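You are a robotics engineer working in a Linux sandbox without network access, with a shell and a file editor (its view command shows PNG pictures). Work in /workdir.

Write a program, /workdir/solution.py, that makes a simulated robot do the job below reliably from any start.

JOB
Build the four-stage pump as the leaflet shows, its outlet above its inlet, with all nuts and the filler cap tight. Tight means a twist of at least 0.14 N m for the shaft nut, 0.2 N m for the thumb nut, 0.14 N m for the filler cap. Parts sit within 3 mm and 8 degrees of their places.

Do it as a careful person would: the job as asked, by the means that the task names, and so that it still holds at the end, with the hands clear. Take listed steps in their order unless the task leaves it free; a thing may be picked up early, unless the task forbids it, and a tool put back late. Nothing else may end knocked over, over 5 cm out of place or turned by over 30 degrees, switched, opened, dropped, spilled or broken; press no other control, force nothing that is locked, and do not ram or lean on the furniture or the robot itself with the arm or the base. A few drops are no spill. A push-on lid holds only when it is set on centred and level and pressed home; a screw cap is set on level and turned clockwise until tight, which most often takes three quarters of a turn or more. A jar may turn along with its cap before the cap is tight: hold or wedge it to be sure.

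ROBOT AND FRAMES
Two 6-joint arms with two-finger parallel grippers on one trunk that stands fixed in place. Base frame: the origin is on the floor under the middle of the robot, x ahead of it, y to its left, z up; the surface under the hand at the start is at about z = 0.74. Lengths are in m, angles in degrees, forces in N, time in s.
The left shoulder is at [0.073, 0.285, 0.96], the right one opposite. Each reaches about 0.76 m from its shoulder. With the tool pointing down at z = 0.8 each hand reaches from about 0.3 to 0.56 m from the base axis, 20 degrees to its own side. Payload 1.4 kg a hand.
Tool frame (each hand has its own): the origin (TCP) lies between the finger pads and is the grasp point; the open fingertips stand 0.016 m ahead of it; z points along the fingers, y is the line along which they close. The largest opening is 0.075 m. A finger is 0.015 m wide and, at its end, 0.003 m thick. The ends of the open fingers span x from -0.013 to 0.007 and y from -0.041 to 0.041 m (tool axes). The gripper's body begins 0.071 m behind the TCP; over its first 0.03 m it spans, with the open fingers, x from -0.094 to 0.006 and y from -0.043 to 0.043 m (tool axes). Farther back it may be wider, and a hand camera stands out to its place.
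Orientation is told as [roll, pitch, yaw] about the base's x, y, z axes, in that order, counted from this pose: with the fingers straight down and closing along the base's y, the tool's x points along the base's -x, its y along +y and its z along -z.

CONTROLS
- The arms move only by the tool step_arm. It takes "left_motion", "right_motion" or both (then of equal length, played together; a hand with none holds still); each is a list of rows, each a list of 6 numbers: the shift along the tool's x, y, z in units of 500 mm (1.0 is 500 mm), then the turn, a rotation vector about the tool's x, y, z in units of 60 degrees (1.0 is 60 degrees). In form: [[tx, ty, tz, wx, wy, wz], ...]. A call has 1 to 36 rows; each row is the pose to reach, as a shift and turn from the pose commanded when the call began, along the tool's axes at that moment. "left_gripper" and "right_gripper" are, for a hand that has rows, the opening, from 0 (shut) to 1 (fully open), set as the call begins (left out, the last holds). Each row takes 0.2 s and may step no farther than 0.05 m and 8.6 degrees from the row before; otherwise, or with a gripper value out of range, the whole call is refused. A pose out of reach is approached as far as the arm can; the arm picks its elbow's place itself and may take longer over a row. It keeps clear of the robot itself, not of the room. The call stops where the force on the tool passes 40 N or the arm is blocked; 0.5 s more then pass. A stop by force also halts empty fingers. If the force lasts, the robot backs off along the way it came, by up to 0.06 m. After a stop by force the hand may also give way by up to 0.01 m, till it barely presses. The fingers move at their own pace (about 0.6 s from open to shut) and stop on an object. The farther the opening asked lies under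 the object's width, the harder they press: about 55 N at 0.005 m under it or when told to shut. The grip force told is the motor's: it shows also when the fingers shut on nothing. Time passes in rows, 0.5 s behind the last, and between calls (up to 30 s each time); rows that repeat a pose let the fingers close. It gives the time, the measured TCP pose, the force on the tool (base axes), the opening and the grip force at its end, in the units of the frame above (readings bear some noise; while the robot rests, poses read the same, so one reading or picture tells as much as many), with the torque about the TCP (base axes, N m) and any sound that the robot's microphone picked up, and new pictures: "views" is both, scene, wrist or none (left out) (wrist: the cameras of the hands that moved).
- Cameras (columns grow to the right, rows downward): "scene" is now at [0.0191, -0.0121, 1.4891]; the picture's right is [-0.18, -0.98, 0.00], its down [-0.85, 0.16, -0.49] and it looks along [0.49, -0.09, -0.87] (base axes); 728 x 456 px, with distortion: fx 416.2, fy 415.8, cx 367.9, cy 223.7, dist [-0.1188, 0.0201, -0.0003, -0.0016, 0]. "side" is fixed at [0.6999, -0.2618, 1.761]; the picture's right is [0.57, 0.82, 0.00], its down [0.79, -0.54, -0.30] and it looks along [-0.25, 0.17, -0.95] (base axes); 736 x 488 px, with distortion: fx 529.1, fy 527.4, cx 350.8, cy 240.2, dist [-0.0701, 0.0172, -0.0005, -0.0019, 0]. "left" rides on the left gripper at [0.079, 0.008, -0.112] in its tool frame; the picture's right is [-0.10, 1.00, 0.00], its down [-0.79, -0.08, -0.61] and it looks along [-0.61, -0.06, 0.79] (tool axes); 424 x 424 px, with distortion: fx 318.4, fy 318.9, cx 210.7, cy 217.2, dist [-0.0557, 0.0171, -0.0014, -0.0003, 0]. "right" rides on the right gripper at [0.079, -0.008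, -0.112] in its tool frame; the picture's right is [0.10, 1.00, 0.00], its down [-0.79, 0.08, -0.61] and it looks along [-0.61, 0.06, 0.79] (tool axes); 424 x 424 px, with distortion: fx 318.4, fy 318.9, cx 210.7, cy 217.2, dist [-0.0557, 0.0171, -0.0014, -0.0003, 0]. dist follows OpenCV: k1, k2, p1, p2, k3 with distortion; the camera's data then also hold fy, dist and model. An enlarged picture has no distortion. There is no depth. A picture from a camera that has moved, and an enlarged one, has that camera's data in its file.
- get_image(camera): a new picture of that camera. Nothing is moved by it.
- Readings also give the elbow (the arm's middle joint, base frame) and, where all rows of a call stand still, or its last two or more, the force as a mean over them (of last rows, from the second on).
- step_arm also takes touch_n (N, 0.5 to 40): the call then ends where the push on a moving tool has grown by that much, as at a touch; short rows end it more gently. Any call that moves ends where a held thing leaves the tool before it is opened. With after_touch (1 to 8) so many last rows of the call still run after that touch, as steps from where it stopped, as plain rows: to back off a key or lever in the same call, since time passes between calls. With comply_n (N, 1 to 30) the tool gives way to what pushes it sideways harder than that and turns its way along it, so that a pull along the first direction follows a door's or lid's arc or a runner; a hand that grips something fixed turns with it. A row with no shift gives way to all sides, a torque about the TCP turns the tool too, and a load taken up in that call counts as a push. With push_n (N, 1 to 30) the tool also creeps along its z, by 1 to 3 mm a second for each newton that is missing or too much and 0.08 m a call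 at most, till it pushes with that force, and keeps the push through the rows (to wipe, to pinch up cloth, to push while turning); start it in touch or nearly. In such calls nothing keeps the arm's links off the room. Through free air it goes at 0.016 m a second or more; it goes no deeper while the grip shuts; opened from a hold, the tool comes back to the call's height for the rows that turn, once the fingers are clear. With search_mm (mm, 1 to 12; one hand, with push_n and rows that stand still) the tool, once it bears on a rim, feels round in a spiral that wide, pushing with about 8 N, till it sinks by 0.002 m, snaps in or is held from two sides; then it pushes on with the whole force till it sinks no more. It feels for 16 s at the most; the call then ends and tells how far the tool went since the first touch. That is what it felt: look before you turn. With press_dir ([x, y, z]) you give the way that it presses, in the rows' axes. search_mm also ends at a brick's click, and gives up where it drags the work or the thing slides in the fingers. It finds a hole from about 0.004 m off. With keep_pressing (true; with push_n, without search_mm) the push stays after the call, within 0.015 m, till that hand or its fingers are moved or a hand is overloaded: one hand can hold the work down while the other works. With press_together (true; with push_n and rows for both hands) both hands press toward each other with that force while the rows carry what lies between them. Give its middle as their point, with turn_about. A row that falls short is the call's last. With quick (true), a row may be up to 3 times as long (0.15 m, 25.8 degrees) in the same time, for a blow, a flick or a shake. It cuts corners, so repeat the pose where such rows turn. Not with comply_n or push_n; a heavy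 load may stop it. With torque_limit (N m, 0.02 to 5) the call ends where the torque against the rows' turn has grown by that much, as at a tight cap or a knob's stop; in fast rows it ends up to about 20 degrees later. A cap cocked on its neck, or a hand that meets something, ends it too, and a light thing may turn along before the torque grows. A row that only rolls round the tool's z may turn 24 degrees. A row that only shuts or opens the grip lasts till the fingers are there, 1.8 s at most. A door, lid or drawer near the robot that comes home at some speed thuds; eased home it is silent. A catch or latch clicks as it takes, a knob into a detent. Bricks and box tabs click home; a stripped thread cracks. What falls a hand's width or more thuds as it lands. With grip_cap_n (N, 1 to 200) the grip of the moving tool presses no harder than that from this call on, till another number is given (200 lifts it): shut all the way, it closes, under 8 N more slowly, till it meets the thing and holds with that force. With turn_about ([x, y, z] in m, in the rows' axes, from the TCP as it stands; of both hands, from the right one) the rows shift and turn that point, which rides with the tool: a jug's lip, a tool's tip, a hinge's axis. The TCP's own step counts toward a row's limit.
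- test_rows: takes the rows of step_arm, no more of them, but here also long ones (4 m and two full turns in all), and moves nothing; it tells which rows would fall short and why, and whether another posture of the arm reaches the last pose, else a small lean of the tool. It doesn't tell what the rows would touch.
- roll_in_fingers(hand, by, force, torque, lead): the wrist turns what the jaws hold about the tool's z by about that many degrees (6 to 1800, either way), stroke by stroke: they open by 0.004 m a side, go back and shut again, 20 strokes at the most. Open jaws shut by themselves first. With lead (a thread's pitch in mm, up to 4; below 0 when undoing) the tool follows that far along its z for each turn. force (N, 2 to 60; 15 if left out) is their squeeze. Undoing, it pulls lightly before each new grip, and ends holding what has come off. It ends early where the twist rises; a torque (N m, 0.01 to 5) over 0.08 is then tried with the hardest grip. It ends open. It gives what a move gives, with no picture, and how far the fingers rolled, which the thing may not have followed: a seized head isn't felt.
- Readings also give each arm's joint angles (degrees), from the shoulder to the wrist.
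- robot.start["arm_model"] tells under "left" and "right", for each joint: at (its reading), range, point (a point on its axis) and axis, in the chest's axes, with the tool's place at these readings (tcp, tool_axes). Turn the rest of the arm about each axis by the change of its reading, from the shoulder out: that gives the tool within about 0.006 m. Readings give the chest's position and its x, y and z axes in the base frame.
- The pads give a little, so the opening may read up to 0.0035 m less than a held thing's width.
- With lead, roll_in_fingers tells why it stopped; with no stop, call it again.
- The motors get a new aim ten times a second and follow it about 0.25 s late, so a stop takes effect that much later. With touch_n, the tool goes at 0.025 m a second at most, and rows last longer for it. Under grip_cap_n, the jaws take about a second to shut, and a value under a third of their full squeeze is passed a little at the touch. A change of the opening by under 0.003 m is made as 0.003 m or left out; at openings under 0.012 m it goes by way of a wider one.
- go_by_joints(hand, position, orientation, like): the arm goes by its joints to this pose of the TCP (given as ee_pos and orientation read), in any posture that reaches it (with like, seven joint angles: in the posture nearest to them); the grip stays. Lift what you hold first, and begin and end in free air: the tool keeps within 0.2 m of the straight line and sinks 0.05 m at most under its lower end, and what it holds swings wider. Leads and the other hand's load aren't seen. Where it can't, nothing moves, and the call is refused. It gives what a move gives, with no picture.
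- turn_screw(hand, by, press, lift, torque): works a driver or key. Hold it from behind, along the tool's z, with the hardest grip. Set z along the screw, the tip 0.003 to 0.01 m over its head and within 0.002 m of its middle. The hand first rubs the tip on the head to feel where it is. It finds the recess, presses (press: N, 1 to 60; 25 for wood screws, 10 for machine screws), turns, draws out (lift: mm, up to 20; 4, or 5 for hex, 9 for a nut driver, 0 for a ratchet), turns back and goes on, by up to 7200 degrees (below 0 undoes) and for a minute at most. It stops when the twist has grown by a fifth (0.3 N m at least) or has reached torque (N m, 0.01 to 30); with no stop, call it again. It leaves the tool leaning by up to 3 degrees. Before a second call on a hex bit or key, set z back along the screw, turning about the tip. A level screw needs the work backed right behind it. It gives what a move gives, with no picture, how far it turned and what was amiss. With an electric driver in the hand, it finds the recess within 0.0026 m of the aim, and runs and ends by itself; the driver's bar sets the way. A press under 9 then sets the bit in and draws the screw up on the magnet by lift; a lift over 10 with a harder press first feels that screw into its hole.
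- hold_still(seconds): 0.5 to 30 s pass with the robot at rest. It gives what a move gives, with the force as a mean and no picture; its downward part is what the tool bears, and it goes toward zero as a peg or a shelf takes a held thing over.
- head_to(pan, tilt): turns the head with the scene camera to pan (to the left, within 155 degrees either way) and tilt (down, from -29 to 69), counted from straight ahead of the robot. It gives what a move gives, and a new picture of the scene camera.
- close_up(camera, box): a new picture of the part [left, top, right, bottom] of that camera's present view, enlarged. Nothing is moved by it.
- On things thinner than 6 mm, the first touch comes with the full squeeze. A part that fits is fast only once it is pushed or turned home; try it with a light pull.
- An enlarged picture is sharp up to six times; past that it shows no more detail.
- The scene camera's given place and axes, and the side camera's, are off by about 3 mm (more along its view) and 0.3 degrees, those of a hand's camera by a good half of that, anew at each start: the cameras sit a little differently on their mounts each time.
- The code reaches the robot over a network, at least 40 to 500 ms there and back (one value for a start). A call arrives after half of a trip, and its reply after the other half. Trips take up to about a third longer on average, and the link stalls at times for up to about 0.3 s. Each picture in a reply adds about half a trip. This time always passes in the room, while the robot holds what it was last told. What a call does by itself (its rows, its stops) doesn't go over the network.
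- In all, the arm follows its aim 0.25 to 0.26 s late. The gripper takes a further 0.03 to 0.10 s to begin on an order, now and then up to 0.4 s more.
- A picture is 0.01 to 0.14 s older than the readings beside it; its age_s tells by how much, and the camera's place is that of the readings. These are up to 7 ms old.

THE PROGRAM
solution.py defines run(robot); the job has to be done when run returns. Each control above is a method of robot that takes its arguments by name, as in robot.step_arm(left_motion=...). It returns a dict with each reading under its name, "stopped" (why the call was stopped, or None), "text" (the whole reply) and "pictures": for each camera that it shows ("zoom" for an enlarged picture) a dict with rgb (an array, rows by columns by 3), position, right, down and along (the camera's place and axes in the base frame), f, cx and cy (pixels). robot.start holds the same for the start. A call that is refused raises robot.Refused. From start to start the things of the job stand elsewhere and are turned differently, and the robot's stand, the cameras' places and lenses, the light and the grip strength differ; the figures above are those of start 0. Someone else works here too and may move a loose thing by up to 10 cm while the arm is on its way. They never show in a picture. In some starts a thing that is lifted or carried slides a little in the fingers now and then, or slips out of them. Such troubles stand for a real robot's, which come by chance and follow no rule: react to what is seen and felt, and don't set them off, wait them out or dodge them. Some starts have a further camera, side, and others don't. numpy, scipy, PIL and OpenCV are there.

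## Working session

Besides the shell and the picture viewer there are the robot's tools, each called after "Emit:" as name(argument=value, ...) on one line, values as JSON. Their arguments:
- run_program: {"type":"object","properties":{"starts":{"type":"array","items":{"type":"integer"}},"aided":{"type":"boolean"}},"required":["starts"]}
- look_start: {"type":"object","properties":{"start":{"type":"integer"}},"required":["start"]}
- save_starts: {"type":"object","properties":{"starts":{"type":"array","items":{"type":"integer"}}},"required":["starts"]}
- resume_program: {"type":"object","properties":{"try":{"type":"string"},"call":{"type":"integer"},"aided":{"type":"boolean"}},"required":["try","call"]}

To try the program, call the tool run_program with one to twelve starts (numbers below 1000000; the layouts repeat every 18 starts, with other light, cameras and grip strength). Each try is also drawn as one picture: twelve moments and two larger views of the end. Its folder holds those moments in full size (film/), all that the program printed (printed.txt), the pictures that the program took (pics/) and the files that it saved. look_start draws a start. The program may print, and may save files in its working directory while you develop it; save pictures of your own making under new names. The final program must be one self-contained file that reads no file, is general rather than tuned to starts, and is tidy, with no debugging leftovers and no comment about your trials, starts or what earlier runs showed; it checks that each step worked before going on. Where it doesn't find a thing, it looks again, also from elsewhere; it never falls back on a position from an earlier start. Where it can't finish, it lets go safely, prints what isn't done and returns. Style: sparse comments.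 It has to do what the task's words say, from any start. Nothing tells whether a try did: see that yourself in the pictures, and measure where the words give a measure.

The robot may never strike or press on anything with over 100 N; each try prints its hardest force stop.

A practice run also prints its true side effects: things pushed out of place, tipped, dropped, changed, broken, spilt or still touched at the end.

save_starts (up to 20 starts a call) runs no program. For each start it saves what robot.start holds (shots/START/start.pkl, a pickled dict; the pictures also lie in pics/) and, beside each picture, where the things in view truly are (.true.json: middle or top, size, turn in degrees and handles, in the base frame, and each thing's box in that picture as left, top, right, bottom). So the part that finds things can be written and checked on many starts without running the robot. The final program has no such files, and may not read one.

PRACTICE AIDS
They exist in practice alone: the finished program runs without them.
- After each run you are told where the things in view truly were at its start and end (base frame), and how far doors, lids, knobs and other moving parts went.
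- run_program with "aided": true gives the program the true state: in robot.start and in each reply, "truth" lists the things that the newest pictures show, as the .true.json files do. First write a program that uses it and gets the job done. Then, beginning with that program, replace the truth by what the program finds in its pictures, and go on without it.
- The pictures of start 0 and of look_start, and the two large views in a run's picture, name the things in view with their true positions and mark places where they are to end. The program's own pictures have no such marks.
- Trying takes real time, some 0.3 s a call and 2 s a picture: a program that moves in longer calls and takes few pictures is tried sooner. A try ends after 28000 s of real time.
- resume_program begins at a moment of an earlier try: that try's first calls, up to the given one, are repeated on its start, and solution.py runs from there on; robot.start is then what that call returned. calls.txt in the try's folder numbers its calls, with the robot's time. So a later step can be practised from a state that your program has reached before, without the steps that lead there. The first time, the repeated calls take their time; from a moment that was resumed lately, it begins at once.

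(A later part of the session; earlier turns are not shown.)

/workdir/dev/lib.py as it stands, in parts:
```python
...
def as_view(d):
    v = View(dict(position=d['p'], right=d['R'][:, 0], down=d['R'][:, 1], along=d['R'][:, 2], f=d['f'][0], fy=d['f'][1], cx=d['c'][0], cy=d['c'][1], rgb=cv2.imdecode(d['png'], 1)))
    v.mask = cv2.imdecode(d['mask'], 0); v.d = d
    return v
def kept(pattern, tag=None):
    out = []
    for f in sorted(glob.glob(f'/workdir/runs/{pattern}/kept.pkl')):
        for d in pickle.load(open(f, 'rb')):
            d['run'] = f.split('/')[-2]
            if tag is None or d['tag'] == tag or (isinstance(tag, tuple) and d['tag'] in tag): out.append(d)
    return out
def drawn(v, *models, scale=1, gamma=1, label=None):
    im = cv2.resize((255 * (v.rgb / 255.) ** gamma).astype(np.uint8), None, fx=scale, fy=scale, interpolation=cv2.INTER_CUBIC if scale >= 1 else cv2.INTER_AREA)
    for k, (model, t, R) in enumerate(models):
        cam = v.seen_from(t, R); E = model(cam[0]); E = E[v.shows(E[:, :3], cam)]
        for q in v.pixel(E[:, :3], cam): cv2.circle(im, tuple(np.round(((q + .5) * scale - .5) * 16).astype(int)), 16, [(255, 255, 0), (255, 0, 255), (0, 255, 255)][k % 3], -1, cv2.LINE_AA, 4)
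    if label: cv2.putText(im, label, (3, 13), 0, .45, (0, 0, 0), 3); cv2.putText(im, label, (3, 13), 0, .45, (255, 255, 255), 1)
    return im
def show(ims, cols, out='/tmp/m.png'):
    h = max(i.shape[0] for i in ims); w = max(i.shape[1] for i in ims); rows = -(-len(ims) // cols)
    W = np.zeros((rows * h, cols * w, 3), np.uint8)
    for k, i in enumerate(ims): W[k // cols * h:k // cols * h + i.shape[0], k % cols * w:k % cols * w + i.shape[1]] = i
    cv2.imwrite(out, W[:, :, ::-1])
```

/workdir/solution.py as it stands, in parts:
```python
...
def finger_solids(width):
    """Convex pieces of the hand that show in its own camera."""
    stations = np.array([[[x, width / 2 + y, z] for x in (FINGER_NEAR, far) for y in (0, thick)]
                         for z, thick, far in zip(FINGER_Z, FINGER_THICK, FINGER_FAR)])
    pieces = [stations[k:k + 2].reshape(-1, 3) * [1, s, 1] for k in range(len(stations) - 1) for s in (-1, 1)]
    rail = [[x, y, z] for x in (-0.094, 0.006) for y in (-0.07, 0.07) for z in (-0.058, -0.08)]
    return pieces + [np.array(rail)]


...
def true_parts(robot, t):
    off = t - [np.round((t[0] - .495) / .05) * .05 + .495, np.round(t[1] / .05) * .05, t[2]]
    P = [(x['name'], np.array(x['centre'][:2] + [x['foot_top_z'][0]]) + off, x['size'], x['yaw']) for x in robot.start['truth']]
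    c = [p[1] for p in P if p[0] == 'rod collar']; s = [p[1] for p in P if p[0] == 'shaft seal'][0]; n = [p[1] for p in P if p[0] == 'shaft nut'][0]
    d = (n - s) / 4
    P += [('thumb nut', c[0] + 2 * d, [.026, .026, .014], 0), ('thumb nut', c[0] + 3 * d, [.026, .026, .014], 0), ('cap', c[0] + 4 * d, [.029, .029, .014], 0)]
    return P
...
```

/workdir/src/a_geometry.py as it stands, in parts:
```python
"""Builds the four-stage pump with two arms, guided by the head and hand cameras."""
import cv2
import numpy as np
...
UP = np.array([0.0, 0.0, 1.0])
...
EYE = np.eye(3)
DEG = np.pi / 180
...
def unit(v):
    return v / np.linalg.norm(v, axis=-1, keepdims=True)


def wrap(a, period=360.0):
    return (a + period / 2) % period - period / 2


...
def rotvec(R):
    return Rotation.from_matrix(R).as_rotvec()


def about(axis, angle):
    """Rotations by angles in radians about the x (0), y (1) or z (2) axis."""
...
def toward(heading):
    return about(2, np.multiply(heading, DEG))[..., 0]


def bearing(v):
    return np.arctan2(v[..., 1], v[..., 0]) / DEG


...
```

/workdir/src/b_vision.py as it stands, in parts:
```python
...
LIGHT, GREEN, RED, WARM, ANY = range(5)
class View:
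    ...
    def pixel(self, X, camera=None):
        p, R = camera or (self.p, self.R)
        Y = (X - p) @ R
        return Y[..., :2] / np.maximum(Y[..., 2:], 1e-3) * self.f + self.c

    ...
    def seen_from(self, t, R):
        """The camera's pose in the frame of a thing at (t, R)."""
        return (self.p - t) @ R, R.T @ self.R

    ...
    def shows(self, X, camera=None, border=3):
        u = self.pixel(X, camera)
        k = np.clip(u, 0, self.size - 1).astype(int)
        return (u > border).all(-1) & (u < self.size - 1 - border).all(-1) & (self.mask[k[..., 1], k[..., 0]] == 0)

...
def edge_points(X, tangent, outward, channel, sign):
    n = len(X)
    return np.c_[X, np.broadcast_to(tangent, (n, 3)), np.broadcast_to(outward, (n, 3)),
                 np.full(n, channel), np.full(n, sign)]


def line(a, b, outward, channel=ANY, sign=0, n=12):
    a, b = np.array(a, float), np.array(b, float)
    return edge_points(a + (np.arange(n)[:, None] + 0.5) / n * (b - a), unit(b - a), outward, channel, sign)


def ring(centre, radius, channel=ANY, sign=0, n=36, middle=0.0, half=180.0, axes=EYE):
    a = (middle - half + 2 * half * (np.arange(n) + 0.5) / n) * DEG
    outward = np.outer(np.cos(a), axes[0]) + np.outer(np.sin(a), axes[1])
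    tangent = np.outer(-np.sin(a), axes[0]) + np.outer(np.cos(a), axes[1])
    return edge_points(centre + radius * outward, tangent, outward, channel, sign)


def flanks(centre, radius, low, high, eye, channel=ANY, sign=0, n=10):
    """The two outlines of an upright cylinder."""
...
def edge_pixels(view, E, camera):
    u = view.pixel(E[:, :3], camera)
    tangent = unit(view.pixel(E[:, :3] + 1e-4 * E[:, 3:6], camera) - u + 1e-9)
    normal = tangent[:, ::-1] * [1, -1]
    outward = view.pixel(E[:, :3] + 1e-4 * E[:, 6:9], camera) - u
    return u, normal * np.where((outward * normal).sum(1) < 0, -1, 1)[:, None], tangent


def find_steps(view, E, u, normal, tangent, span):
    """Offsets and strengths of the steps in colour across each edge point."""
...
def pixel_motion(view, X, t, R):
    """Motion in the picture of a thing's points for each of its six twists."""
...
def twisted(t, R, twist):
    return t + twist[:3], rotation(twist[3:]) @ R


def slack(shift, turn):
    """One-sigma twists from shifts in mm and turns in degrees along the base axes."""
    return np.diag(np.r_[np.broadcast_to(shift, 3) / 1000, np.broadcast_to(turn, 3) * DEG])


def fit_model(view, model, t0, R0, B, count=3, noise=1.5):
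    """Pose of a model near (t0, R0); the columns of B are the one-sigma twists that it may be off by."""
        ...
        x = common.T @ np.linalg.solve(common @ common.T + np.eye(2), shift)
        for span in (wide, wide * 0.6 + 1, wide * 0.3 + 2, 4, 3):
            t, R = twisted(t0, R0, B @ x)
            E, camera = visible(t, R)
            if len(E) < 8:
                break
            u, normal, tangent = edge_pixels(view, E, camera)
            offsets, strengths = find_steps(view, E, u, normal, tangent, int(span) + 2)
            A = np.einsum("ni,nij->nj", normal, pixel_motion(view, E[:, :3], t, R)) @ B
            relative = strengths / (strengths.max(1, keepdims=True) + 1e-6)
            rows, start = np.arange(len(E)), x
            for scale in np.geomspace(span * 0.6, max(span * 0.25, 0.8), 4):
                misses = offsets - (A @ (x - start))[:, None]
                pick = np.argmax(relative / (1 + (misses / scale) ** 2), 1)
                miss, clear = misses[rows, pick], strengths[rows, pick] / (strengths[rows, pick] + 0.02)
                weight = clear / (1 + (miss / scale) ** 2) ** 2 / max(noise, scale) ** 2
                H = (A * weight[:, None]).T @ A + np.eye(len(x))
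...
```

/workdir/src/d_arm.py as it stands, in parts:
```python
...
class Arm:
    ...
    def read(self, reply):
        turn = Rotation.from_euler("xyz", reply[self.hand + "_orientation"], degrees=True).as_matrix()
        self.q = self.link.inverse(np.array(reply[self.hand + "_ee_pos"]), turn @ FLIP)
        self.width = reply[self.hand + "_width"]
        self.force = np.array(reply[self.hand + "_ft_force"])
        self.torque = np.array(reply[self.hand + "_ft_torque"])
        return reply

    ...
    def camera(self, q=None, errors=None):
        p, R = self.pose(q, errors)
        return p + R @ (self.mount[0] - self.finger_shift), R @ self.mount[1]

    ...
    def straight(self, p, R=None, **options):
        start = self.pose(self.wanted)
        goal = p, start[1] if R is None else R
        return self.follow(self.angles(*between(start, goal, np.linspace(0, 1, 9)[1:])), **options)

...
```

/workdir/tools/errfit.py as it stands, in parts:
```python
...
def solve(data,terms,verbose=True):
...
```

View /tmp/m.png

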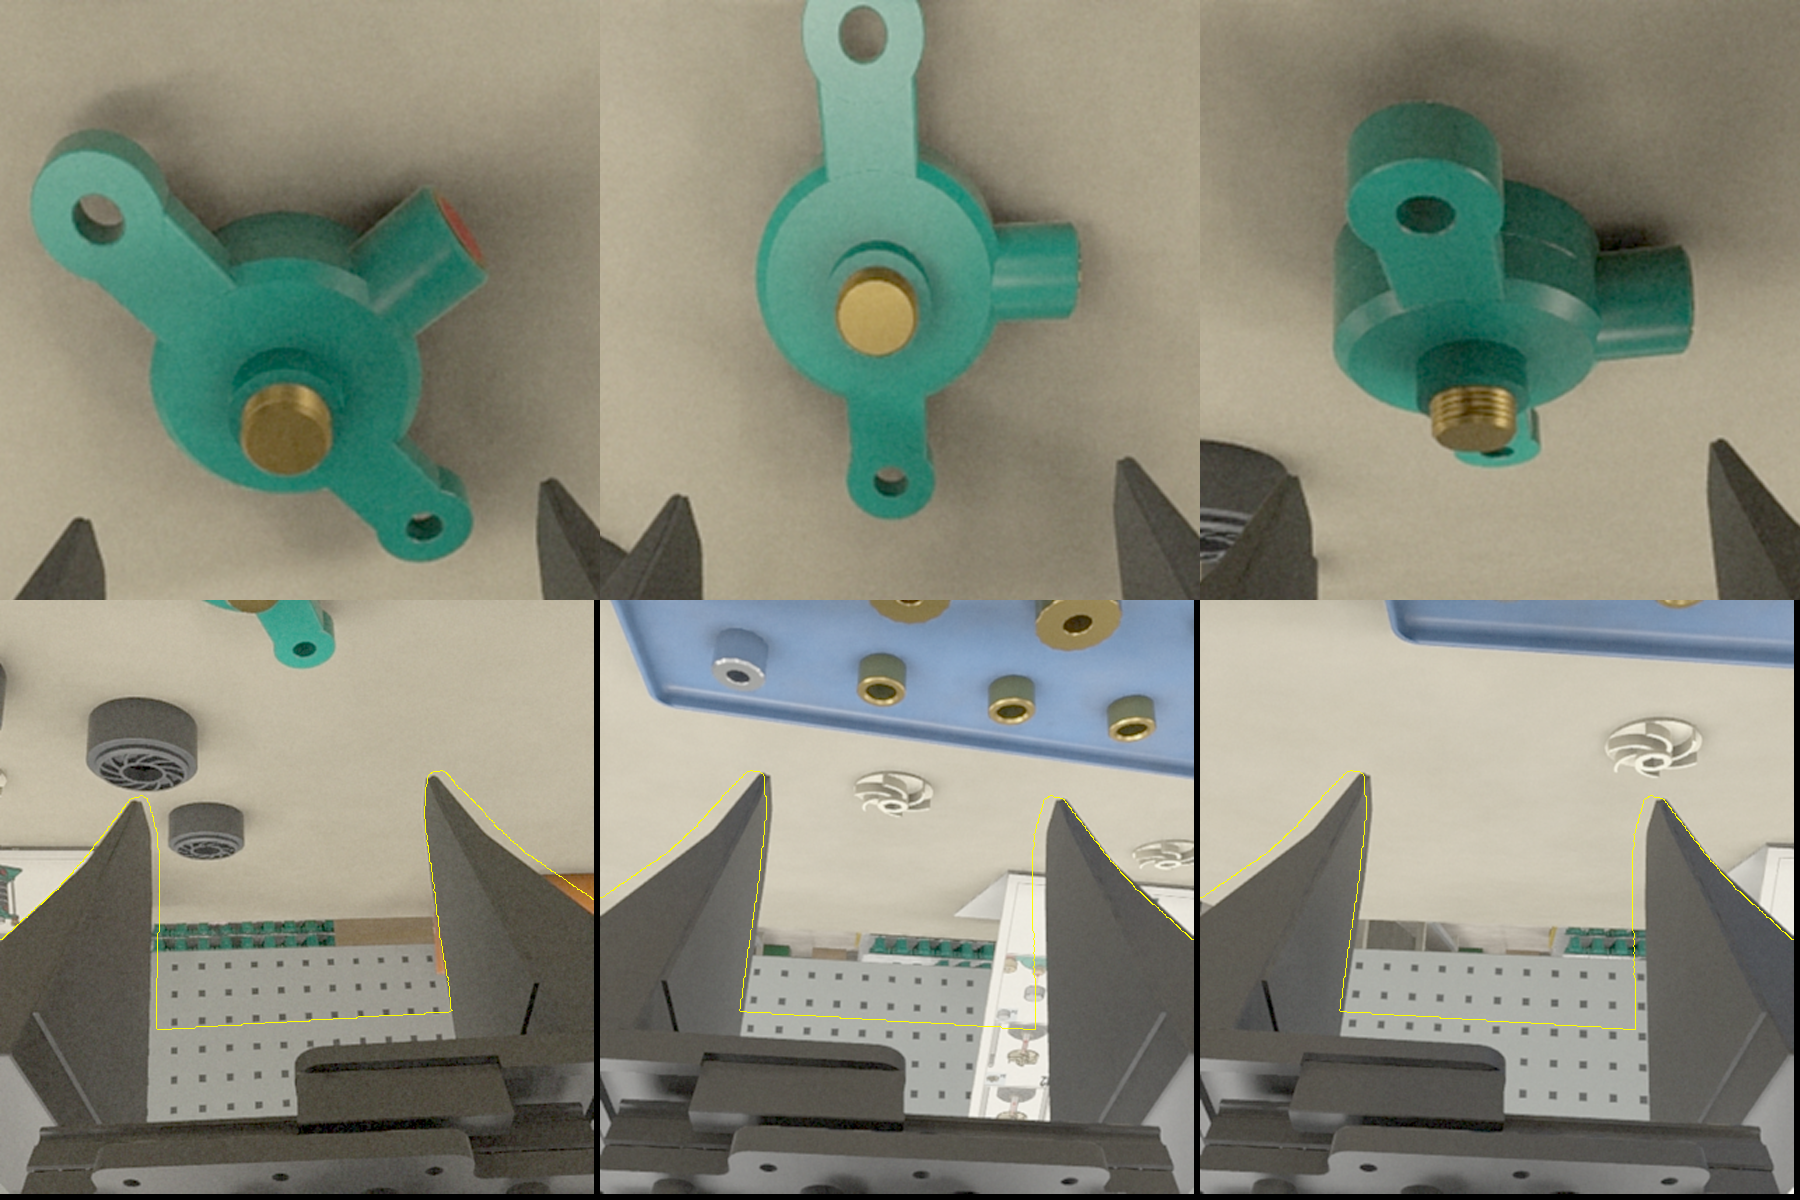

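```bash
cd /workdir; cat > src/c_models.py <<'EOF'


# ---------------------------------------------------------------- shapes, in mm

MM = 0.001
NEAR, FAR, ROUND = 0, 180, None

# A finger along its length (tool z): its thickness and its far edge (tool x); the near edge is straight.
FINGER = np.array([[15.5, 2.4, -5], [10, 3.6, -10], [0, 5.8, -18], [-10, 8, -25], [-20, 11, -31],
                   [-35, 18, -44], [-55, 23, -85]])
FINGER_NEAR = 6.0
FINGER_INNER = np.array([[14, -4.5], [10, -8.5], [3, -14.5], [-6, -21.5], [-16, -28.5]])

# Pump frame: origin on the table under the shaft, x away from the robot.
PUMP = SimpleNamespace(
    fixture_x=66.2, fixture_y=78.1, fixture_low=5.0, fixture_top=7.0, screw_x=57.9, screw_y=70.0, screw_r=4.4,
    screw_top=9.0, plate_x=49.2, plate_y=61.4, plate_low=10.7, plate_top=16.9, body_r=32.6, body_top=52.1,
    ring_outer=24.1, ring_low=53.1, ring_inner=20.4, ring_top=56.8, inlet_x=49.1, inlet_z=32.7, inlet_r=11.2,
    rod_y=50.0, rod_r=4.0, rod_thread=176.0, rod_top=196.0, thread_r=3.9, tip_r=2.8, hex_r=5.8, hex_top=135.0,
    shaft_thread=141.0, shaft_top=153.4)

IMPELLER = SimpleNamespace(
    disc_r=23.5, disc_top=2.0, hub_r=9.0, hub_top=12.0, hex_r=6.2, vane_at=32.0, vane_sweep=4.45, vane_curl=0.0,
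    vane_top=9.0, vane_slope=0.0, vane_half=0.8, vane_end=23.2)

HEAD = SimpleNamespace(
    body_r=29.0, shoulder=22.0, top_r=26.0, top=25.0, ear_y=50.0, ear_r=12.0, ear_low=15.0, hole_r=4.7, arm_half=10.0,
    boss_r=12.0, boss_top=32.0, neck_r=9.0, neck_tip=8.0, neck_top=40.0, port_x=46.0, port_z=14.0, port_r=11.0)

# Turned parts: rims as (radius, height, the half that shows), walls as (radius, low, high), knurl as (lobes, depth).
TURNED = {
    "seal": ([[11.7, 11, ROUND], [6.3, 11, ROUND], [12, 8.5, NEAR], [12, 0.3, NEAR]], [[12, 8.5, 10.7], [12, 0.3, 2.5]], None),
    "sleeve": ([[8.7, 12, FAR], [9.5, 11.2, NEAR], [7, 12, NEAR], [6.05, 11, FAR], [9.5, 0.8, NEAR]], [[9.5, 1, 11]], None),
    "collar": ([[8.6, 8, FAR], [9, 7.6, NEAR], [5.4, 8, NEAR], [4.45, 7, FAR], [9, 0.4, NEAR]], [[9, 0.6, 7.4]], None),
    "diffuser": ([[29, 0.5, NEAR], [29, 23.5, NEAR], [24, 28, ROUND], [22.5, 28, FAR], [10.7, 28, ROUND], [12.2, 28, NEAR]],
                 [[29, 1, 23]], None),
    "shaft nut": ([[8.9, 14, ROUND], [9.5, 13.3, NEAR], [4.5, 14, ROUND], [9.5, 0.5, NEAR]], [[9.4, 1, 13]], [14, 0.03]),
    "thumb nut": ([[12.7, 13, ROUND], [4.6, 13, ROUND], [13, 3.5, NEAR]], [[12.9, 4, 12.5]], [16, 0.03]),
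    "cap": ([[13.4, 14, ROUND], [14.3, 13, NEAR], [14.3, 0.5, NEAR]], [[14.2, 1, 12.5]], [18, 0.03]),
}


def in_metres(edges):
    return np.vstack(edges) * ([MM] * 3 + [1] * 8)


def polyline(points, channel=ANY, sign=0, n=1):
    """Edges along a chain of points that has its outside on the right, seen from above."""
    a, b = np.repeat(points[:-1], n, axis=0), np.repeat(points[1:], n, axis=0)
    share = np.tile((np.arange(n) + 0.5) / n, len(points) - 1)[:, None]
    return edge_points(a + share * (b - a), unit(b - a), unit(np.cross(b - a, UP)), channel, sign)


def turned_edges(kind, eye):
    rims, walls, knurl = TURNED[kind]
    eye = eye / MM
    edges = [flanks([0, 0], r, low, high, eye, n=int(high - low) // 2 + 2) for r, low, high in walls]
    for r, z, half in rims:
        if knurl:
            k = np.arange(2 * knurl[0] + 1)
            rim = polyline(r * (1 - knurl[1] * (k % 2))[:, None] * toward(k * 180 / knurl[0]) + z * UP)
        else:
            rim = ring(z * UP, r, n=40)
        shown = half is ROUND or np.abs(wrap(bearing(rim) - bearing(eye) - half)) < 80
        edges.append(rim[shown].reshape(-1, rim.shape[1]))
    return in_metres(edges)


def impeller_edges(eye):
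    d, eye = IMPELLER, eye / MM
    front = bearing(eye)
    edges = [ring([0, 0, 0], d.disc_r, n=24, middle=front, half=85), ring(d.disc_top * UP, d.disc_r, n=16, middle=front, half=70),
             ring(d.hub_top * UP, d.hub_r, LIGHT, -1, 30),
             polyline(d.hex_r * toward(np.arange(7) * 60) + d.hub_top * UP, LIGHT, 1, 4)]
    r = np.linspace(10.5, d.vane_end, 7)[:, None]
    for k in range(6):
        spine = r * toward(60 * k + d.vane_at + (r[:, 0] - 16) * (d.vane_sweep + d.vane_curl * (r[:, 0] - 16)))
        side = unit(np.cross(np.gradient(spine, axis=0), UP)) * d.vane_half
        spine = spine + (d.vane_top + d.vane_slope * (r - 16)) * UP
        edges += [polyline(spine + side, LIGHT, -1), polyline((spine - side)[::-1], LIGHT, -1)]
    return unhidden(in_metres(edges), eye * MM, [np.array([0, 0, d.hub_r, 0, d.hub_top]) * MM])


def head_solids():
    d = HEAD
    cylinders = [[0, 0, d.body_r, 0, d.shoulder], [0, 0, d.top_r, 0, d.top], [0, 0, d.boss_r, 0, d.boss_top],
                 [0, 0, d.neck_r, 0, d.neck_top - 1], [0, d.ear_y, d.ear_r, d.ear_low, d.top],
                 [0, -d.ear_y, d.ear_r, d.ear_low, d.top]]
    boxes = [[[-d.arm_half, -d.ear_y, d.ear_low], [d.arm_half, d.ear_y, d.top]],
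             [[1 - d.port_x, -8, d.port_z - 8], [0, 8, d.port_z + 8]]]
    return np.array(cylinders) * MM, np.array(boxes) * MM


def head_edges(eye):
    d, eye = HEAD, eye / MM
    front = bearing(eye)
    edges = [ring([0, 0, 0], d.body_r, GREEN, -1, 20, front, 80), flanks([0, 0], d.body_r, 1, d.shoulder - 1, eye, GREEN, -1, 6),
             ring(d.top * UP, d.top_r, ANY, 0, 16, 180, 60), ring(d.top * UP, d.top_r, ANY, 0, 16, 0, 60),
             ring(d.neck_top * UP, d.neck_tip, ANY, 0, 14, front + 180, 70), ring(d.boss_top * UP, d.neck_r, GREEN, 1, 10, front, 70),
             flanks([0, 0], d.neck_r, d.boss_top + 1, d.neck_top - 1, eye, ANY, 0, 3),
             ring(d.boss_top * UP, d.boss_r, ANY, 0, 12, front, 70)]
    for s in (-1, 1):
        ear = np.array([0, s * d.ear_y, 0])
        edges += [ring(ear + d.top * UP, d.ear_r, ANY, 0, 22, 90 * s, 115), ring(ear + d.top * UP, d.hole_r, ANY, 0, 14),
                  ring(ear + d.ear_low * UP, d.ear_r, ANY, 0, 12, bearing(eye - ear), 80),
                  flanks(ear, d.ear_r, d.ear_low + 1, d.top - 1, eye, GREEN, -1, 3)]
        edges += [line([x, s * 29, d.top], [x, s * 42, d.top], [x, 0, 0], n=5) for x in (-d.arm_half, d.arm_half)]
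        across = s * unit(np.cross(eye - d.port_z * UP, EYE[0]))
        rim = d.port_z * UP + d.port_r * across
        edges.append(line(rim - [31, 0, 0], rim - [d.port_x - 2, 0, 0], across, GREEN, -1, 6))
    edges.append(ring([-d.port_x, 0, d.port_z], d.port_r - 0.5, ANY, 0, 20, axes=EYE[1:]))
    return unhidden(in_metres(edges), eye * MM, *head_solids())


def part_edges(kind):
    return {"impeller": impeller_edges, "head": head_edges}.get(kind) or (lambda eye: turned_edges(kind, eye))


def base_solids():
    d = PUMP
    cylinders = [[0, 0, d.body_r, 0, d.body_top], [0, 0, 5, 0, d.hex_top]]
    boxes = [[[1 - d.inlet_x, -13, d.inlet_z - 11], [0, 13, d.inlet_z + 11]],
             [[1 - d.plate_x, 1 - d.plate_y, d.plate_low], [d.plate_x - 1, d.plate_y - 1, d.plate_top - 1]]]
    for s in (-1, 1):
        cylinders += [[0, s * d.rod_y, d.rod_r, 0, d.rod_top - 2], [0, s * d.rod_y, 8, 0, d.plate_top + 16]]
        boxes += [[[s * 56 - 7, -18, 0], [s * 56 + 7, 18, 20]], [[-16, s * 68 - 7, 0], [16, s * 68 + 7, 20]]]
    return np.array(cylinders) * MM, np.array(boxes) * MM


def base_edges(eye):
    d, eye = PUMP, eye / MM
    front = bearing(eye)
    edges = []
    for s in (-1, 1):
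        for half, low, top, channel, sign, n in (([d.plate_x, d.plate_y], d.plate_low, d.plate_top, GREEN, -1, 20),
                                                 ([d.fixture_x, d.fixture_y], d.fixture_low, d.fixture_top, WARM, 1, 16)):
            for i in (0, 1):
                middle = s * half[i] * EYE[i] + (low if eye[i] * s > half[i] else top) * UP
                reach = (half[1 - i] - 4) * EYE[1 - i]
                edges.append(line(middle - reach, middle + reach, s * EYE[i], channel, sign, n))
        edges += [ring([s * d.screw_x, y, d.screw_top], d.screw_r, LIGHT, 1, 8) for y in (-d.screw_y, d.screw_y)]
        rod = np.array([0, s * d.rod_y, 0])
        edges.append(flanks(rod, d.rod_r, 40, d.rod_thread - 2, eye, n=24))
    for y, low, top in ((0, d.shaft_thread, d.shaft_top), (d.rod_y, d.rod_thread, d.rod_top), (-d.rod_y, d.rod_thread, d.rod_top)):
        facing = bearing(eye - [0, y, 0])
        edges += [flanks([0, y], d.thread_r, low + 1, top - 2, eye, n=4), ring([0, y, top], d.tip_r, ANY, 0, 6, facing + 180, 55),
                  ring([0, y, low], d.rod_r, ANY, 0, 4, facing, 55)]
    corners = d.hex_r * toward(30 + 60 * np.arange(6))
    order = np.argsort(wrap(bearing(corners - eye) - front - 180))
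    edges += [line(c + 60 * UP, c + (d.hex_top - 1) * UP, c, n=16) for c in corners[order[[0, -1]]]]
    edges += [ring(d.ring_low * UP, d.ring_outer, GREEN, 1, 20, front, 73), ring(d.ring_top * UP, d.ring_inner, GREEN, -1, 20, front, 73),
              ring(d.body_top * UP, d.body_r, ANY, 0, 24, front + 180, 75), flanks([0, 0], d.body_r, 28, d.body_top - 3, eye, n=5),
              ring([-d.inlet_x, 0, d.inlet_z], d.inlet_r, RED, -1, 24, axes=EYE[1:])]
    return unhidden(in_metres(edges), eye * MM, *base_solids())


def finger_edges(width):
    edges = []
    for s in (-1, 1):
        outer = np.c_[np.full(6, FINGER_NEAR), s * (width / MM / 2 + FINGER[:6, 1]), FINGER[:6, 0]]
        inner = np.c_[FINGER_INNER[:, 1], np.full(5, s * width / MM / 2), FINGER_INNER[:, 0]]
        edges += [line(a, b, [0, s, 0], LIGHT, 1, 5) for a, b in zip(outer[:-1], outer[1:])]
        edges += [line(a, b, [0, -s, 0], LIGHT, 1, 5) for a, b in zip(inner[:-1], inner[1:])]
        edges.append(line(outer[0] - [0, s * 2, 0], outer[0], UP, LIGHT, 1, 4))
    edges = in_metres(edges)
    return lambda eye: edges


def finger_solids(width):
    """Convex pieces of the hand that show in its own camera."""
    stations = np.array([[[x, width / MM / 2 + y, z] for x in (FINGER_NEAR, far) for y in (0, thick)]
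                         for z, thick, far in FINGER])
    pieces = [stations[k:k + 2].reshape(-1, 3) * [1, s, 1] for k in range(len(stations) - 1) for s in (-1, 1)]
    rail = np.array([[x, y, z] for x in (-94, 6) for y in (-70, 70) for z in (-60, -80)])
    return [piece * MM for piece in pieces + [rail]]
EOF
sed -i 's/^import cv2$/from types import SimpleNamespace\n\nimport cv2/' src/a_geometry.py
cat >> dev/lib.py <<'EOF'

# ---- bundle fit of dimensions
_unhidden = unhidden
class Replay:
    mode = None; keep = None
def unhidden(E, eye, *a, **k):
    if Replay.mode == 'play': return E[Replay.keep]
    tagged = _unhidden(np.c_[E, np.arange(len(E))], eye, *a, **k)
    Replay.keep = tagged[:, -1].astype(int)
    return tagged[:, :-1]
def bundle(items, get, put, sigma, spans=(6, 5, 4, 3, 3, 3), shared=True):
    """items: dicts v, model, t, R, B (twist prior about t0,R0), group"""
    x0 = get().copy(); x = x0.copy(); n = len(x)
    for it in items: it.setdefault('t0', it['t']); it.setdefault('R0', it['R'])
    for span in spans:
        H = np.diag(1 / sigma ** 2); g = (x0 - x) / sigma ** 2; back = []; allr = []
        for it in items:
            v = it['v']; cam = v.seen_from(it['t'], it['R']); Replay.mode = None; put(x)
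            E = it['model'](cam[0]); ok = v.shows(E[:, :3], cam); E = E[ok]
            u, nr, tg = edge_pixels(v, E, cam); off, st = find_steps(v, E, u, nr, tg, span + 1)
            j = np.argmax(st / (st.max(1, keepdims=True) + 1e-6) / (1 + (off / span * 2) ** 2), 1); i = np.arange(len(j)); r = off[i, j]
            w = st[i, j] / (st[i, j] + .02) / (1 + (r / (span / 3)) ** 2) ** 2 / 1.0
            Replay.mode = 'play'; J = np.zeros((len(E), n))
            for k in range(n):
                y = x.copy(); y[k] += sigma[k] * 1e-3; put(y); E2 = it['model'](cam[0])
                if len(E2) == len(ok): J[:, k] = ((v.pixel(E2[ok, :3], cam) - u) * nr).sum(1) / (sigma[k] * 1e-3)
            Replay.mode = None
            A = np.einsum('ni,nij->nj', nr, pixel_motion(v, E[:, :3], it['t'], it['R']))
            P = np.linalg.inv(it['B'] @ it['B'].T); e = np.r_[it['t0'] - it['t'], rotvec(it['R0'] @ it['R'].T)]
            Haa = np.linalg.inv((A * w[:, None]).T @ A + P); Hax = (A * w[:, None]).T @ J; ga = A.T @ (w * r) + P @ e
            H += (J * w[:, None]).T @ J - Hax.T @ Haa @ Hax; g += J.T @ (w * r) - Hax.T @ Haa @ ga; back.append((Haa, Hax, ga)); allr.append(r); it['r'] = r
        dx = np.linalg.solve(H, g); x = x + dx
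        for it, (Haa, Hax, ga) in zip(items, back): it['t'], it['R'] = twisted(it['t'], it['R'], Haa @ (ga - Hax @ dx))
        r = np.abs(np.concatenate(allr)); print('  span', span, 'median %.2f' % np.median(r), 'within 1px %.2f' % (r < 1).mean())
    put(x); return x, np.sqrt(np.diag(np.linalg.inv(H)))
def ns_access(ns, fixed=(), sig={}, default=1.5):
    keys = list(vars(ns))
    def put(x):
        for k, v in zip(keys, x): setattr(ns, k, float(v))
    return (lambda: np.array([getattr(ns, k) for k in keys], float)), put, np.array([1e-3 if k in fixed else sig.get(k, default) for k in keys]), keys
def turned_access(kind):
    rims, walls, knurl = TURNED[kind]; slots = [(r, k) for r in rims for k in (0, 1)] + [(w, 0) for w in walls] + ([(knurl, 1)] if knurl else [])
    def put(x):
        for (o, k), v in zip(slots, x): o[k] = round(float(v), 6)
    sig = np.full(len(slots), .4)
    if knurl: sig[-1] = .01
    return (lambda: np.array([o[k] for o, k in slots], float)), put, sig
KIND = {'shaft seal': 'seal', 'shaft sleeve': 'sleeve', 'rod collar': 'collar', 'outlet head': 'head'}
def multi_yaw(v, model, t, B, yaws):
    return max((fit_model(v, model, t, about(2, y * DEG), B, count=2) for y in yaws), key=lambda f: f.score)
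EOF
cat > /tmp/t.py <<'EOF'
exec(open('/workdir/dev/lib.py').read())
ims=[]
for tag in ('shaft seal','shaft sleeve','rod collar','diffuser','shaft nut','thumb nut','cap','impeller','outlet head'):
    kind=KIND.get(tag,tag); model=part_edges(kind)
    for d in kept('009*',tag)[-4:]:
        v=as_view(d); T=time.time()
        yaws={'impeller':d['yaw']+np.array([0,30]),'head':[d['yaw']+90]}.get(kind,[0,8,16] if 'nut' in kind or kind=='cap' else [0])
        f=multi_yaw(v,model,d['t']+[0.001,0,-0.004],slack([3,3,2],[.4,.4,5]),yaws)
        print(kind,'%.2f'%f.score,(f.t-d['t'])*1e3,rotvec(f.R)/DEG,d['yaw'],'%.2fs'%(time.time()-T))
        ims.append(drawn(v,(model,f.t,f.R),scale=.7,gamma=.7))
show(ims,6)
EOF
python3 /tmp/t.py
```

```text
seal 0.52 [ 4.5202 -0.9212 -3.1696] [-0.112   0.1085 -0.0036] -94.0 0.02s
seal 0.53 [ 5.933  -2.1695 -2.8909] [-0.0514  0.0881 -0.0029] -94.0 0.02s
seal 0.39 [ 4.1841  0.9828 -2.277 ] [-0.0859  0.0855  0.0035] -94.0 0.02s
seal 0.61 [ 4.1493 -1.3168 -3.5999] [-0.2755  0.1392 -0.0407] -94.0 0.02s
sleeve 0.63 [ 4.4926 -2.7657 -3.7367] [-0.2703  0.2677  0.0264] -94.0 0.02s
sleeve 0.59 [ 5.0953 -5.0235 -3.4194] [-0.0953  0.3242 -0.0256] -94.0 0.02s
sleeve 0.64 [ 5.2975 -1.4884 -3.4497] [-0.1416  0.2503 -0.0175] -94.0 0.02s
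sleeve 0.65 [ 4.4759 -2.7527 -4.3764] [-0.3854  0.397  -0.0009] -94.0 0.02s
collar 0.66 [ 2.7694 -0.908  -2.9251] [-0.2156  0.2333  0.0249] -94.0 0.02s
collar 0.66 [ 4.2828 -2.3225 -2.8432] [-0.0592  0.1541  0.003 ] -94.0 0.02s
collar 0.65 [ 3.6788  0.3139 -3.1358] [-0.0859  0.1423 -0.0014] -94.0 0.02s
collar 0.68 [ 2.7248 -1.1891 -3.9553] [-0.2344  0.1924  0.0179] -94.0 0.02s
diffuser 0.58 [ 4.8554  0.374  -3.7675] [0.159  0.388  0.0079] -164.0 0.03s
diffuser 0.54 [ 5.0977 -0.5402 -3.834 ] [0.2044 0.3523 0.018 ] -164.0 0.03s
diffuser 0.64 [ 6.4571  3.3847 -5.7911] [-0.2342  0.3919 -0.0009] -164.0 0.03s
diffuser 0.58 [ 3.981   1.9029 -3.8057] [0.1976 0.6958 0.0708] -164.0 0.03s
shaft nut 0.48 [ 1.2081 -4.9044 -0.8607] [ 0.0382  0.2406 -3.3334] -94.0 0.06s
shaft nut 0.49 [ 3.0317 -4.8854 -1.1175] [-0.016   0.1187 21.1611] -94.0 0.05s
shaft nut 0.60 [ 4.4971 -2.3057 -1.8346] [ 0.1294  0.1862 -3.3493] -94.0 0.05s
shaft nut 0.56 [ 0.5363 -4.4401 -2.2793] [-0.0773  0.2834 -3.1613] -94.0 0.05s
thumb nut 0.49 [ 2.6193 -2.5066 -2.2303] [ 0.127  -0.1043  7.8209] 0 0.05s
thumb nut 0.54 [ 3.5598 -4.4957 -2.0055] [0.0791 0.0611 7.3981] 0 0.05s
thumb nut 0.74 [ 3.6357 -1.3094 -1.9247] [-0.092   0.1304  7.518 ] 0 0.05s
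thumb nut 0.49 [ 2.7357 -2.5316 -3.4052] [-0.0553 -0.1274  7.5712] 0 0.05s
cap 0.47 [ 1.5622 -3.2187 -2.4684] [-0.1153  0.2068 16.4577] 0 0.05s
cap 0.49 [ 2.7787 -5.4346 -3.0132] [-0.0245  0.0958 16.2262] 0 0.05s
cap 0.54 [ 3.4847 -2.2674 -2.9236] [ 0.006   0.1486 16.2902] 0 0.05s
cap 0.53 [ 1.3305 -3.6143 -3.3152] [-0.2506  0.3115 16.432 ] 0 0.05s
impeller 0.54 [ 6.9668  2.3866 -3.3765] [  0.0814   0.3362 -21.7793] -17.0 0.06s
impeller 0.49 [ 5.2912 -4.6005 -3.7701] [ -0.1128   0.0857 -46.0696] -43.0 0.06s
impeller 0.52 [ 5.7699 -6.0527 -3.763 ] [ -0.0182   0.0016 -46.1006] -43.0 0.06s
impeller 0.52 [ 6.2737 -2.8777 -4.208 ] [ -0.4398   0.1866 -46.541 ] -43.0 0.06s
head 0.67 [ 8.606  -4.5544 -3.8681] [ -0.3911   0.3282 -62.6532] -153.0 0.04s
head 0.63 [ 7.7245 -5.8173 -3.8121] [ -0.1547   0.3075 -63.1083] -153.0 0.05s
head 0.67 [ 6.8649 -2.6579 -4.4374] [ -0.1333   0.1463 -62.7262] -153.0 0.05s
head 0.58 [ 7.5591 -3.8221 -4.2034] [  0.1058   0.4708 -62.9667] -153.0 0.04s
```

View /tmp/m.png

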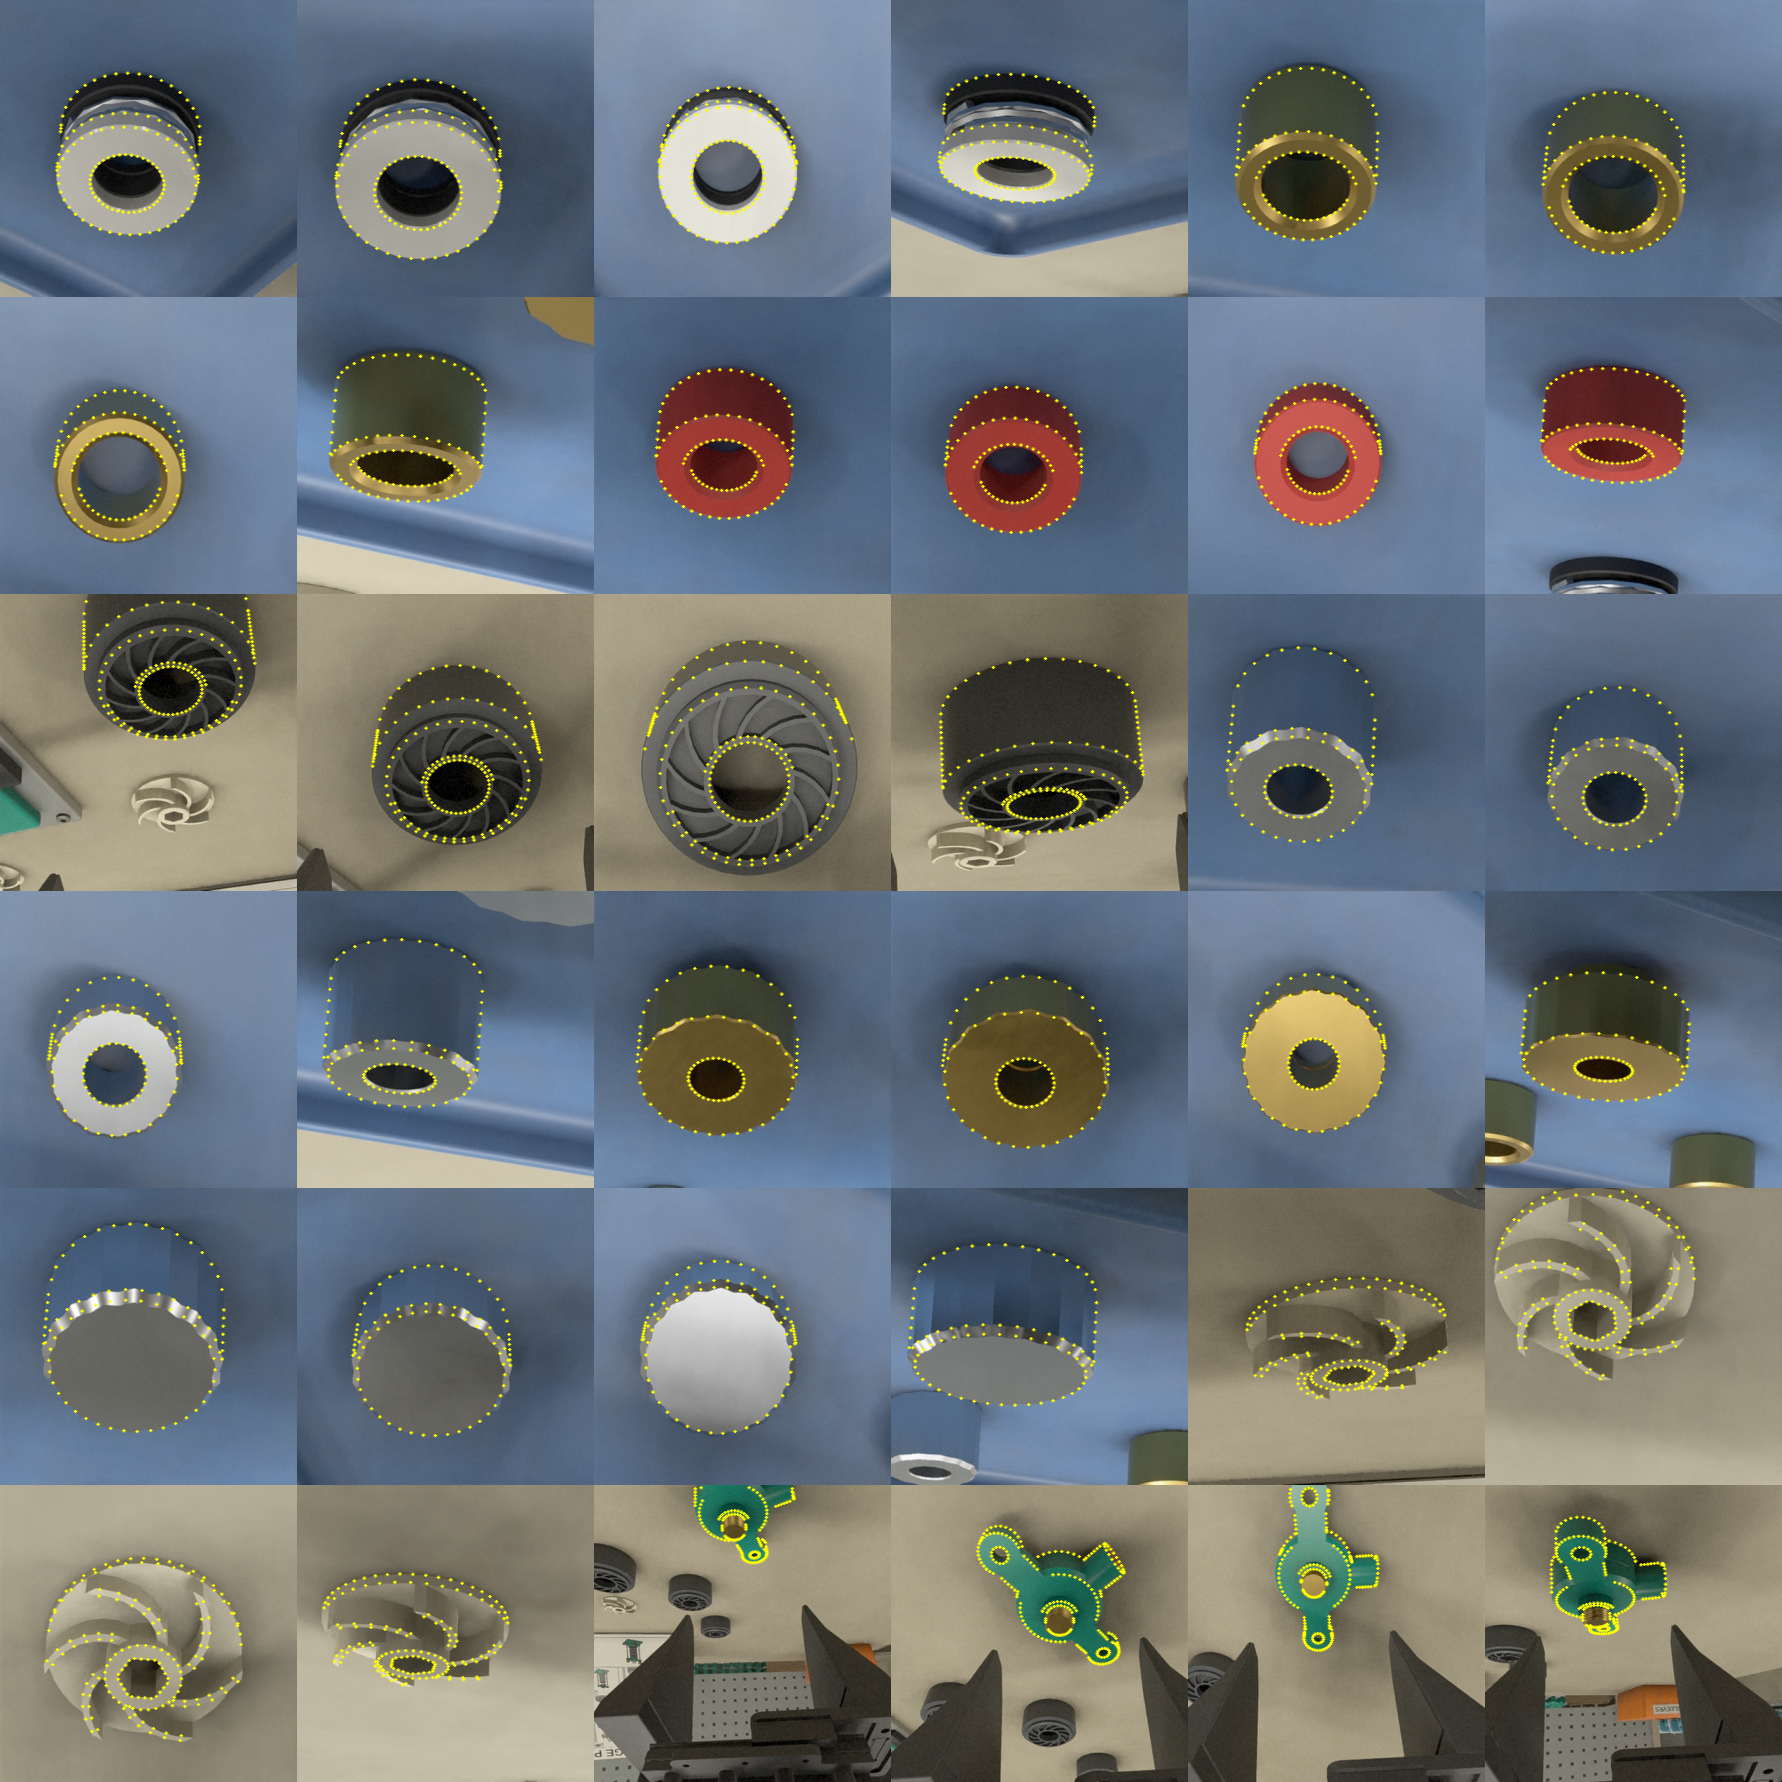

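```bash
cd /workdir; cat > /tmp/t.py <<'EOF'
exec(open('/workdir/dev/lib.py').read())
items=[]
for d in kept('009*',('calib','near','tip','scene pump')):
    v=as_view(d); t=d['t']-.008*UP
    f=fit_model(v,base_edges,t,d['Rt'],slack(1.5,.2)); print(d['tag'],'%.2f'%f.score,(f.t-t)*1e3)
    items.append(dict(v=v,model=base_edges,t=f.t,R=f.R,t0=t,R0=d['Rt'],B=slack(2,.3)))
get,put,sig,keys=ns_access(PUMP,fixed=('rod_y','plate_top'))
x,s=bundle(items,get,put,sig)
print(', '.join('%s=%.2f'%(k,a) for k,a in zip(keys,x))); print(s.round(2))
show([drawn(it['v'],(base_edges,it['t'],it['R']),scale=1.4,gamma=.7) for it in [items[i] for i in (1,4,9,12,14,18)]],3)
EOF
python3 /tmp/t.py
```

```text
scene pump 0.69 [-0.228   0.0975  0.4151]
calib 0.73 [ 0.5528 -0.6812  0.0144]
calib 0.66 [0.0265 0.0944 0.0614]
calib 0.74 [-0.1142 -0.0093  0.1913]
calib 0.72 [ 0.0086  0.0271 -0.0883]
calib 0.72 [-0.1078  0.0153  0.3138]
calib 0.69 [ 0.3545 -0.3112 -0.294 ]
calib 0.70 [-0.0199  0.3834 -0.0739]
calib 0.70 [-0.3507 -0.1263  0.2398]
calib 0.71 [0.0364 0.2443 0.0282]
calib 0.70 [ 0.0775 -0.1636  0.0511]
calib 0.74 [ 0.1964  0.0587 -0.0518]
calib 0.67 [ 0.3973  0.3577 -0.3602]
near 0.71 [-0.051  -0.9907  0.8391]
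tip 0.63 [ 0.6049 -1.1024  0.8139]
near 0.70 [0.8254 0.8526 0.7765]
tip 0.58 [1.7169 0.4433 3.0383]
near 0.71 [-0.5144 -0.2218  1.0762]
tip 0.63 [ 1.4108 -1.3322  1.3658]
near 0.74 [1.5479 1.65   1.5189]
tip 0.59 [1.5609 1.7678 1.8073]
near 0.68 [ 0.2015 -0.8472  1.6227]
tip 0.67 [ 0.2636 -0.4673  1.7266]
near 0.64 [ 0.8299 -1.9726  1.1233]
tip 0.72 [ 1.859  -1.1821  2.2695]
near 0.71 [-1.099  -0.6313  1.191 ]
tip 0.54 [-0.5641  0.5007  1.236 ]
near 0.72 [ 1.6761 -2.2642  2.1589]
tip 0.54 [ 3.1598 -1.2477  3.1576]
  span 6 median 0.35 within 1px 0.83
  span 5 median 0.23 within 1px 0.87
  span 4 median 0.23 within 1px 0.88
  span 3 median 0.23 within 1px 0.89
  span 3 median 0.22 within 1px 0.89
  span 3 median 0.22 within 1px 0.89
fixture_x=66.15, fixture_y=78.07, fixture_low=7.36, fixture_top=7.01, screw_x=57.94, screw_y=70.04, screw_r=4.25, screw_top=8.83, plate_x=49.05, plate_y=61.38, plate_low=10.43, plate_top=16.90, body_r=32.78, body_top=52.05, ring_outer=24.43, ring_low=53.32, ring_inner=20.71, ring_top=56.57, inlet_x=49.33, inlet_z=33.02, inlet_r=10.91, rod_y=50.00, rod_r=3.76, rod_thread=177.71, rod_top=196.42, thread_r=3.73, tip_r=2.73, hex_r=5.72, hex_top=135.00, shaft_thread=141.84, shaft_top=153.60
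[0.14 0.1  0.33 0.21 0.09 0.09 0.06 0.16 0.12 0.08 0.27 0.   0.09 0.18 0.13 0.22 0.14 0.21 0.1  0.21 0.07 0.   0.02 0.19 0.2  0.02 0.17 0.03 1.5  0.19 0.2 ]
```

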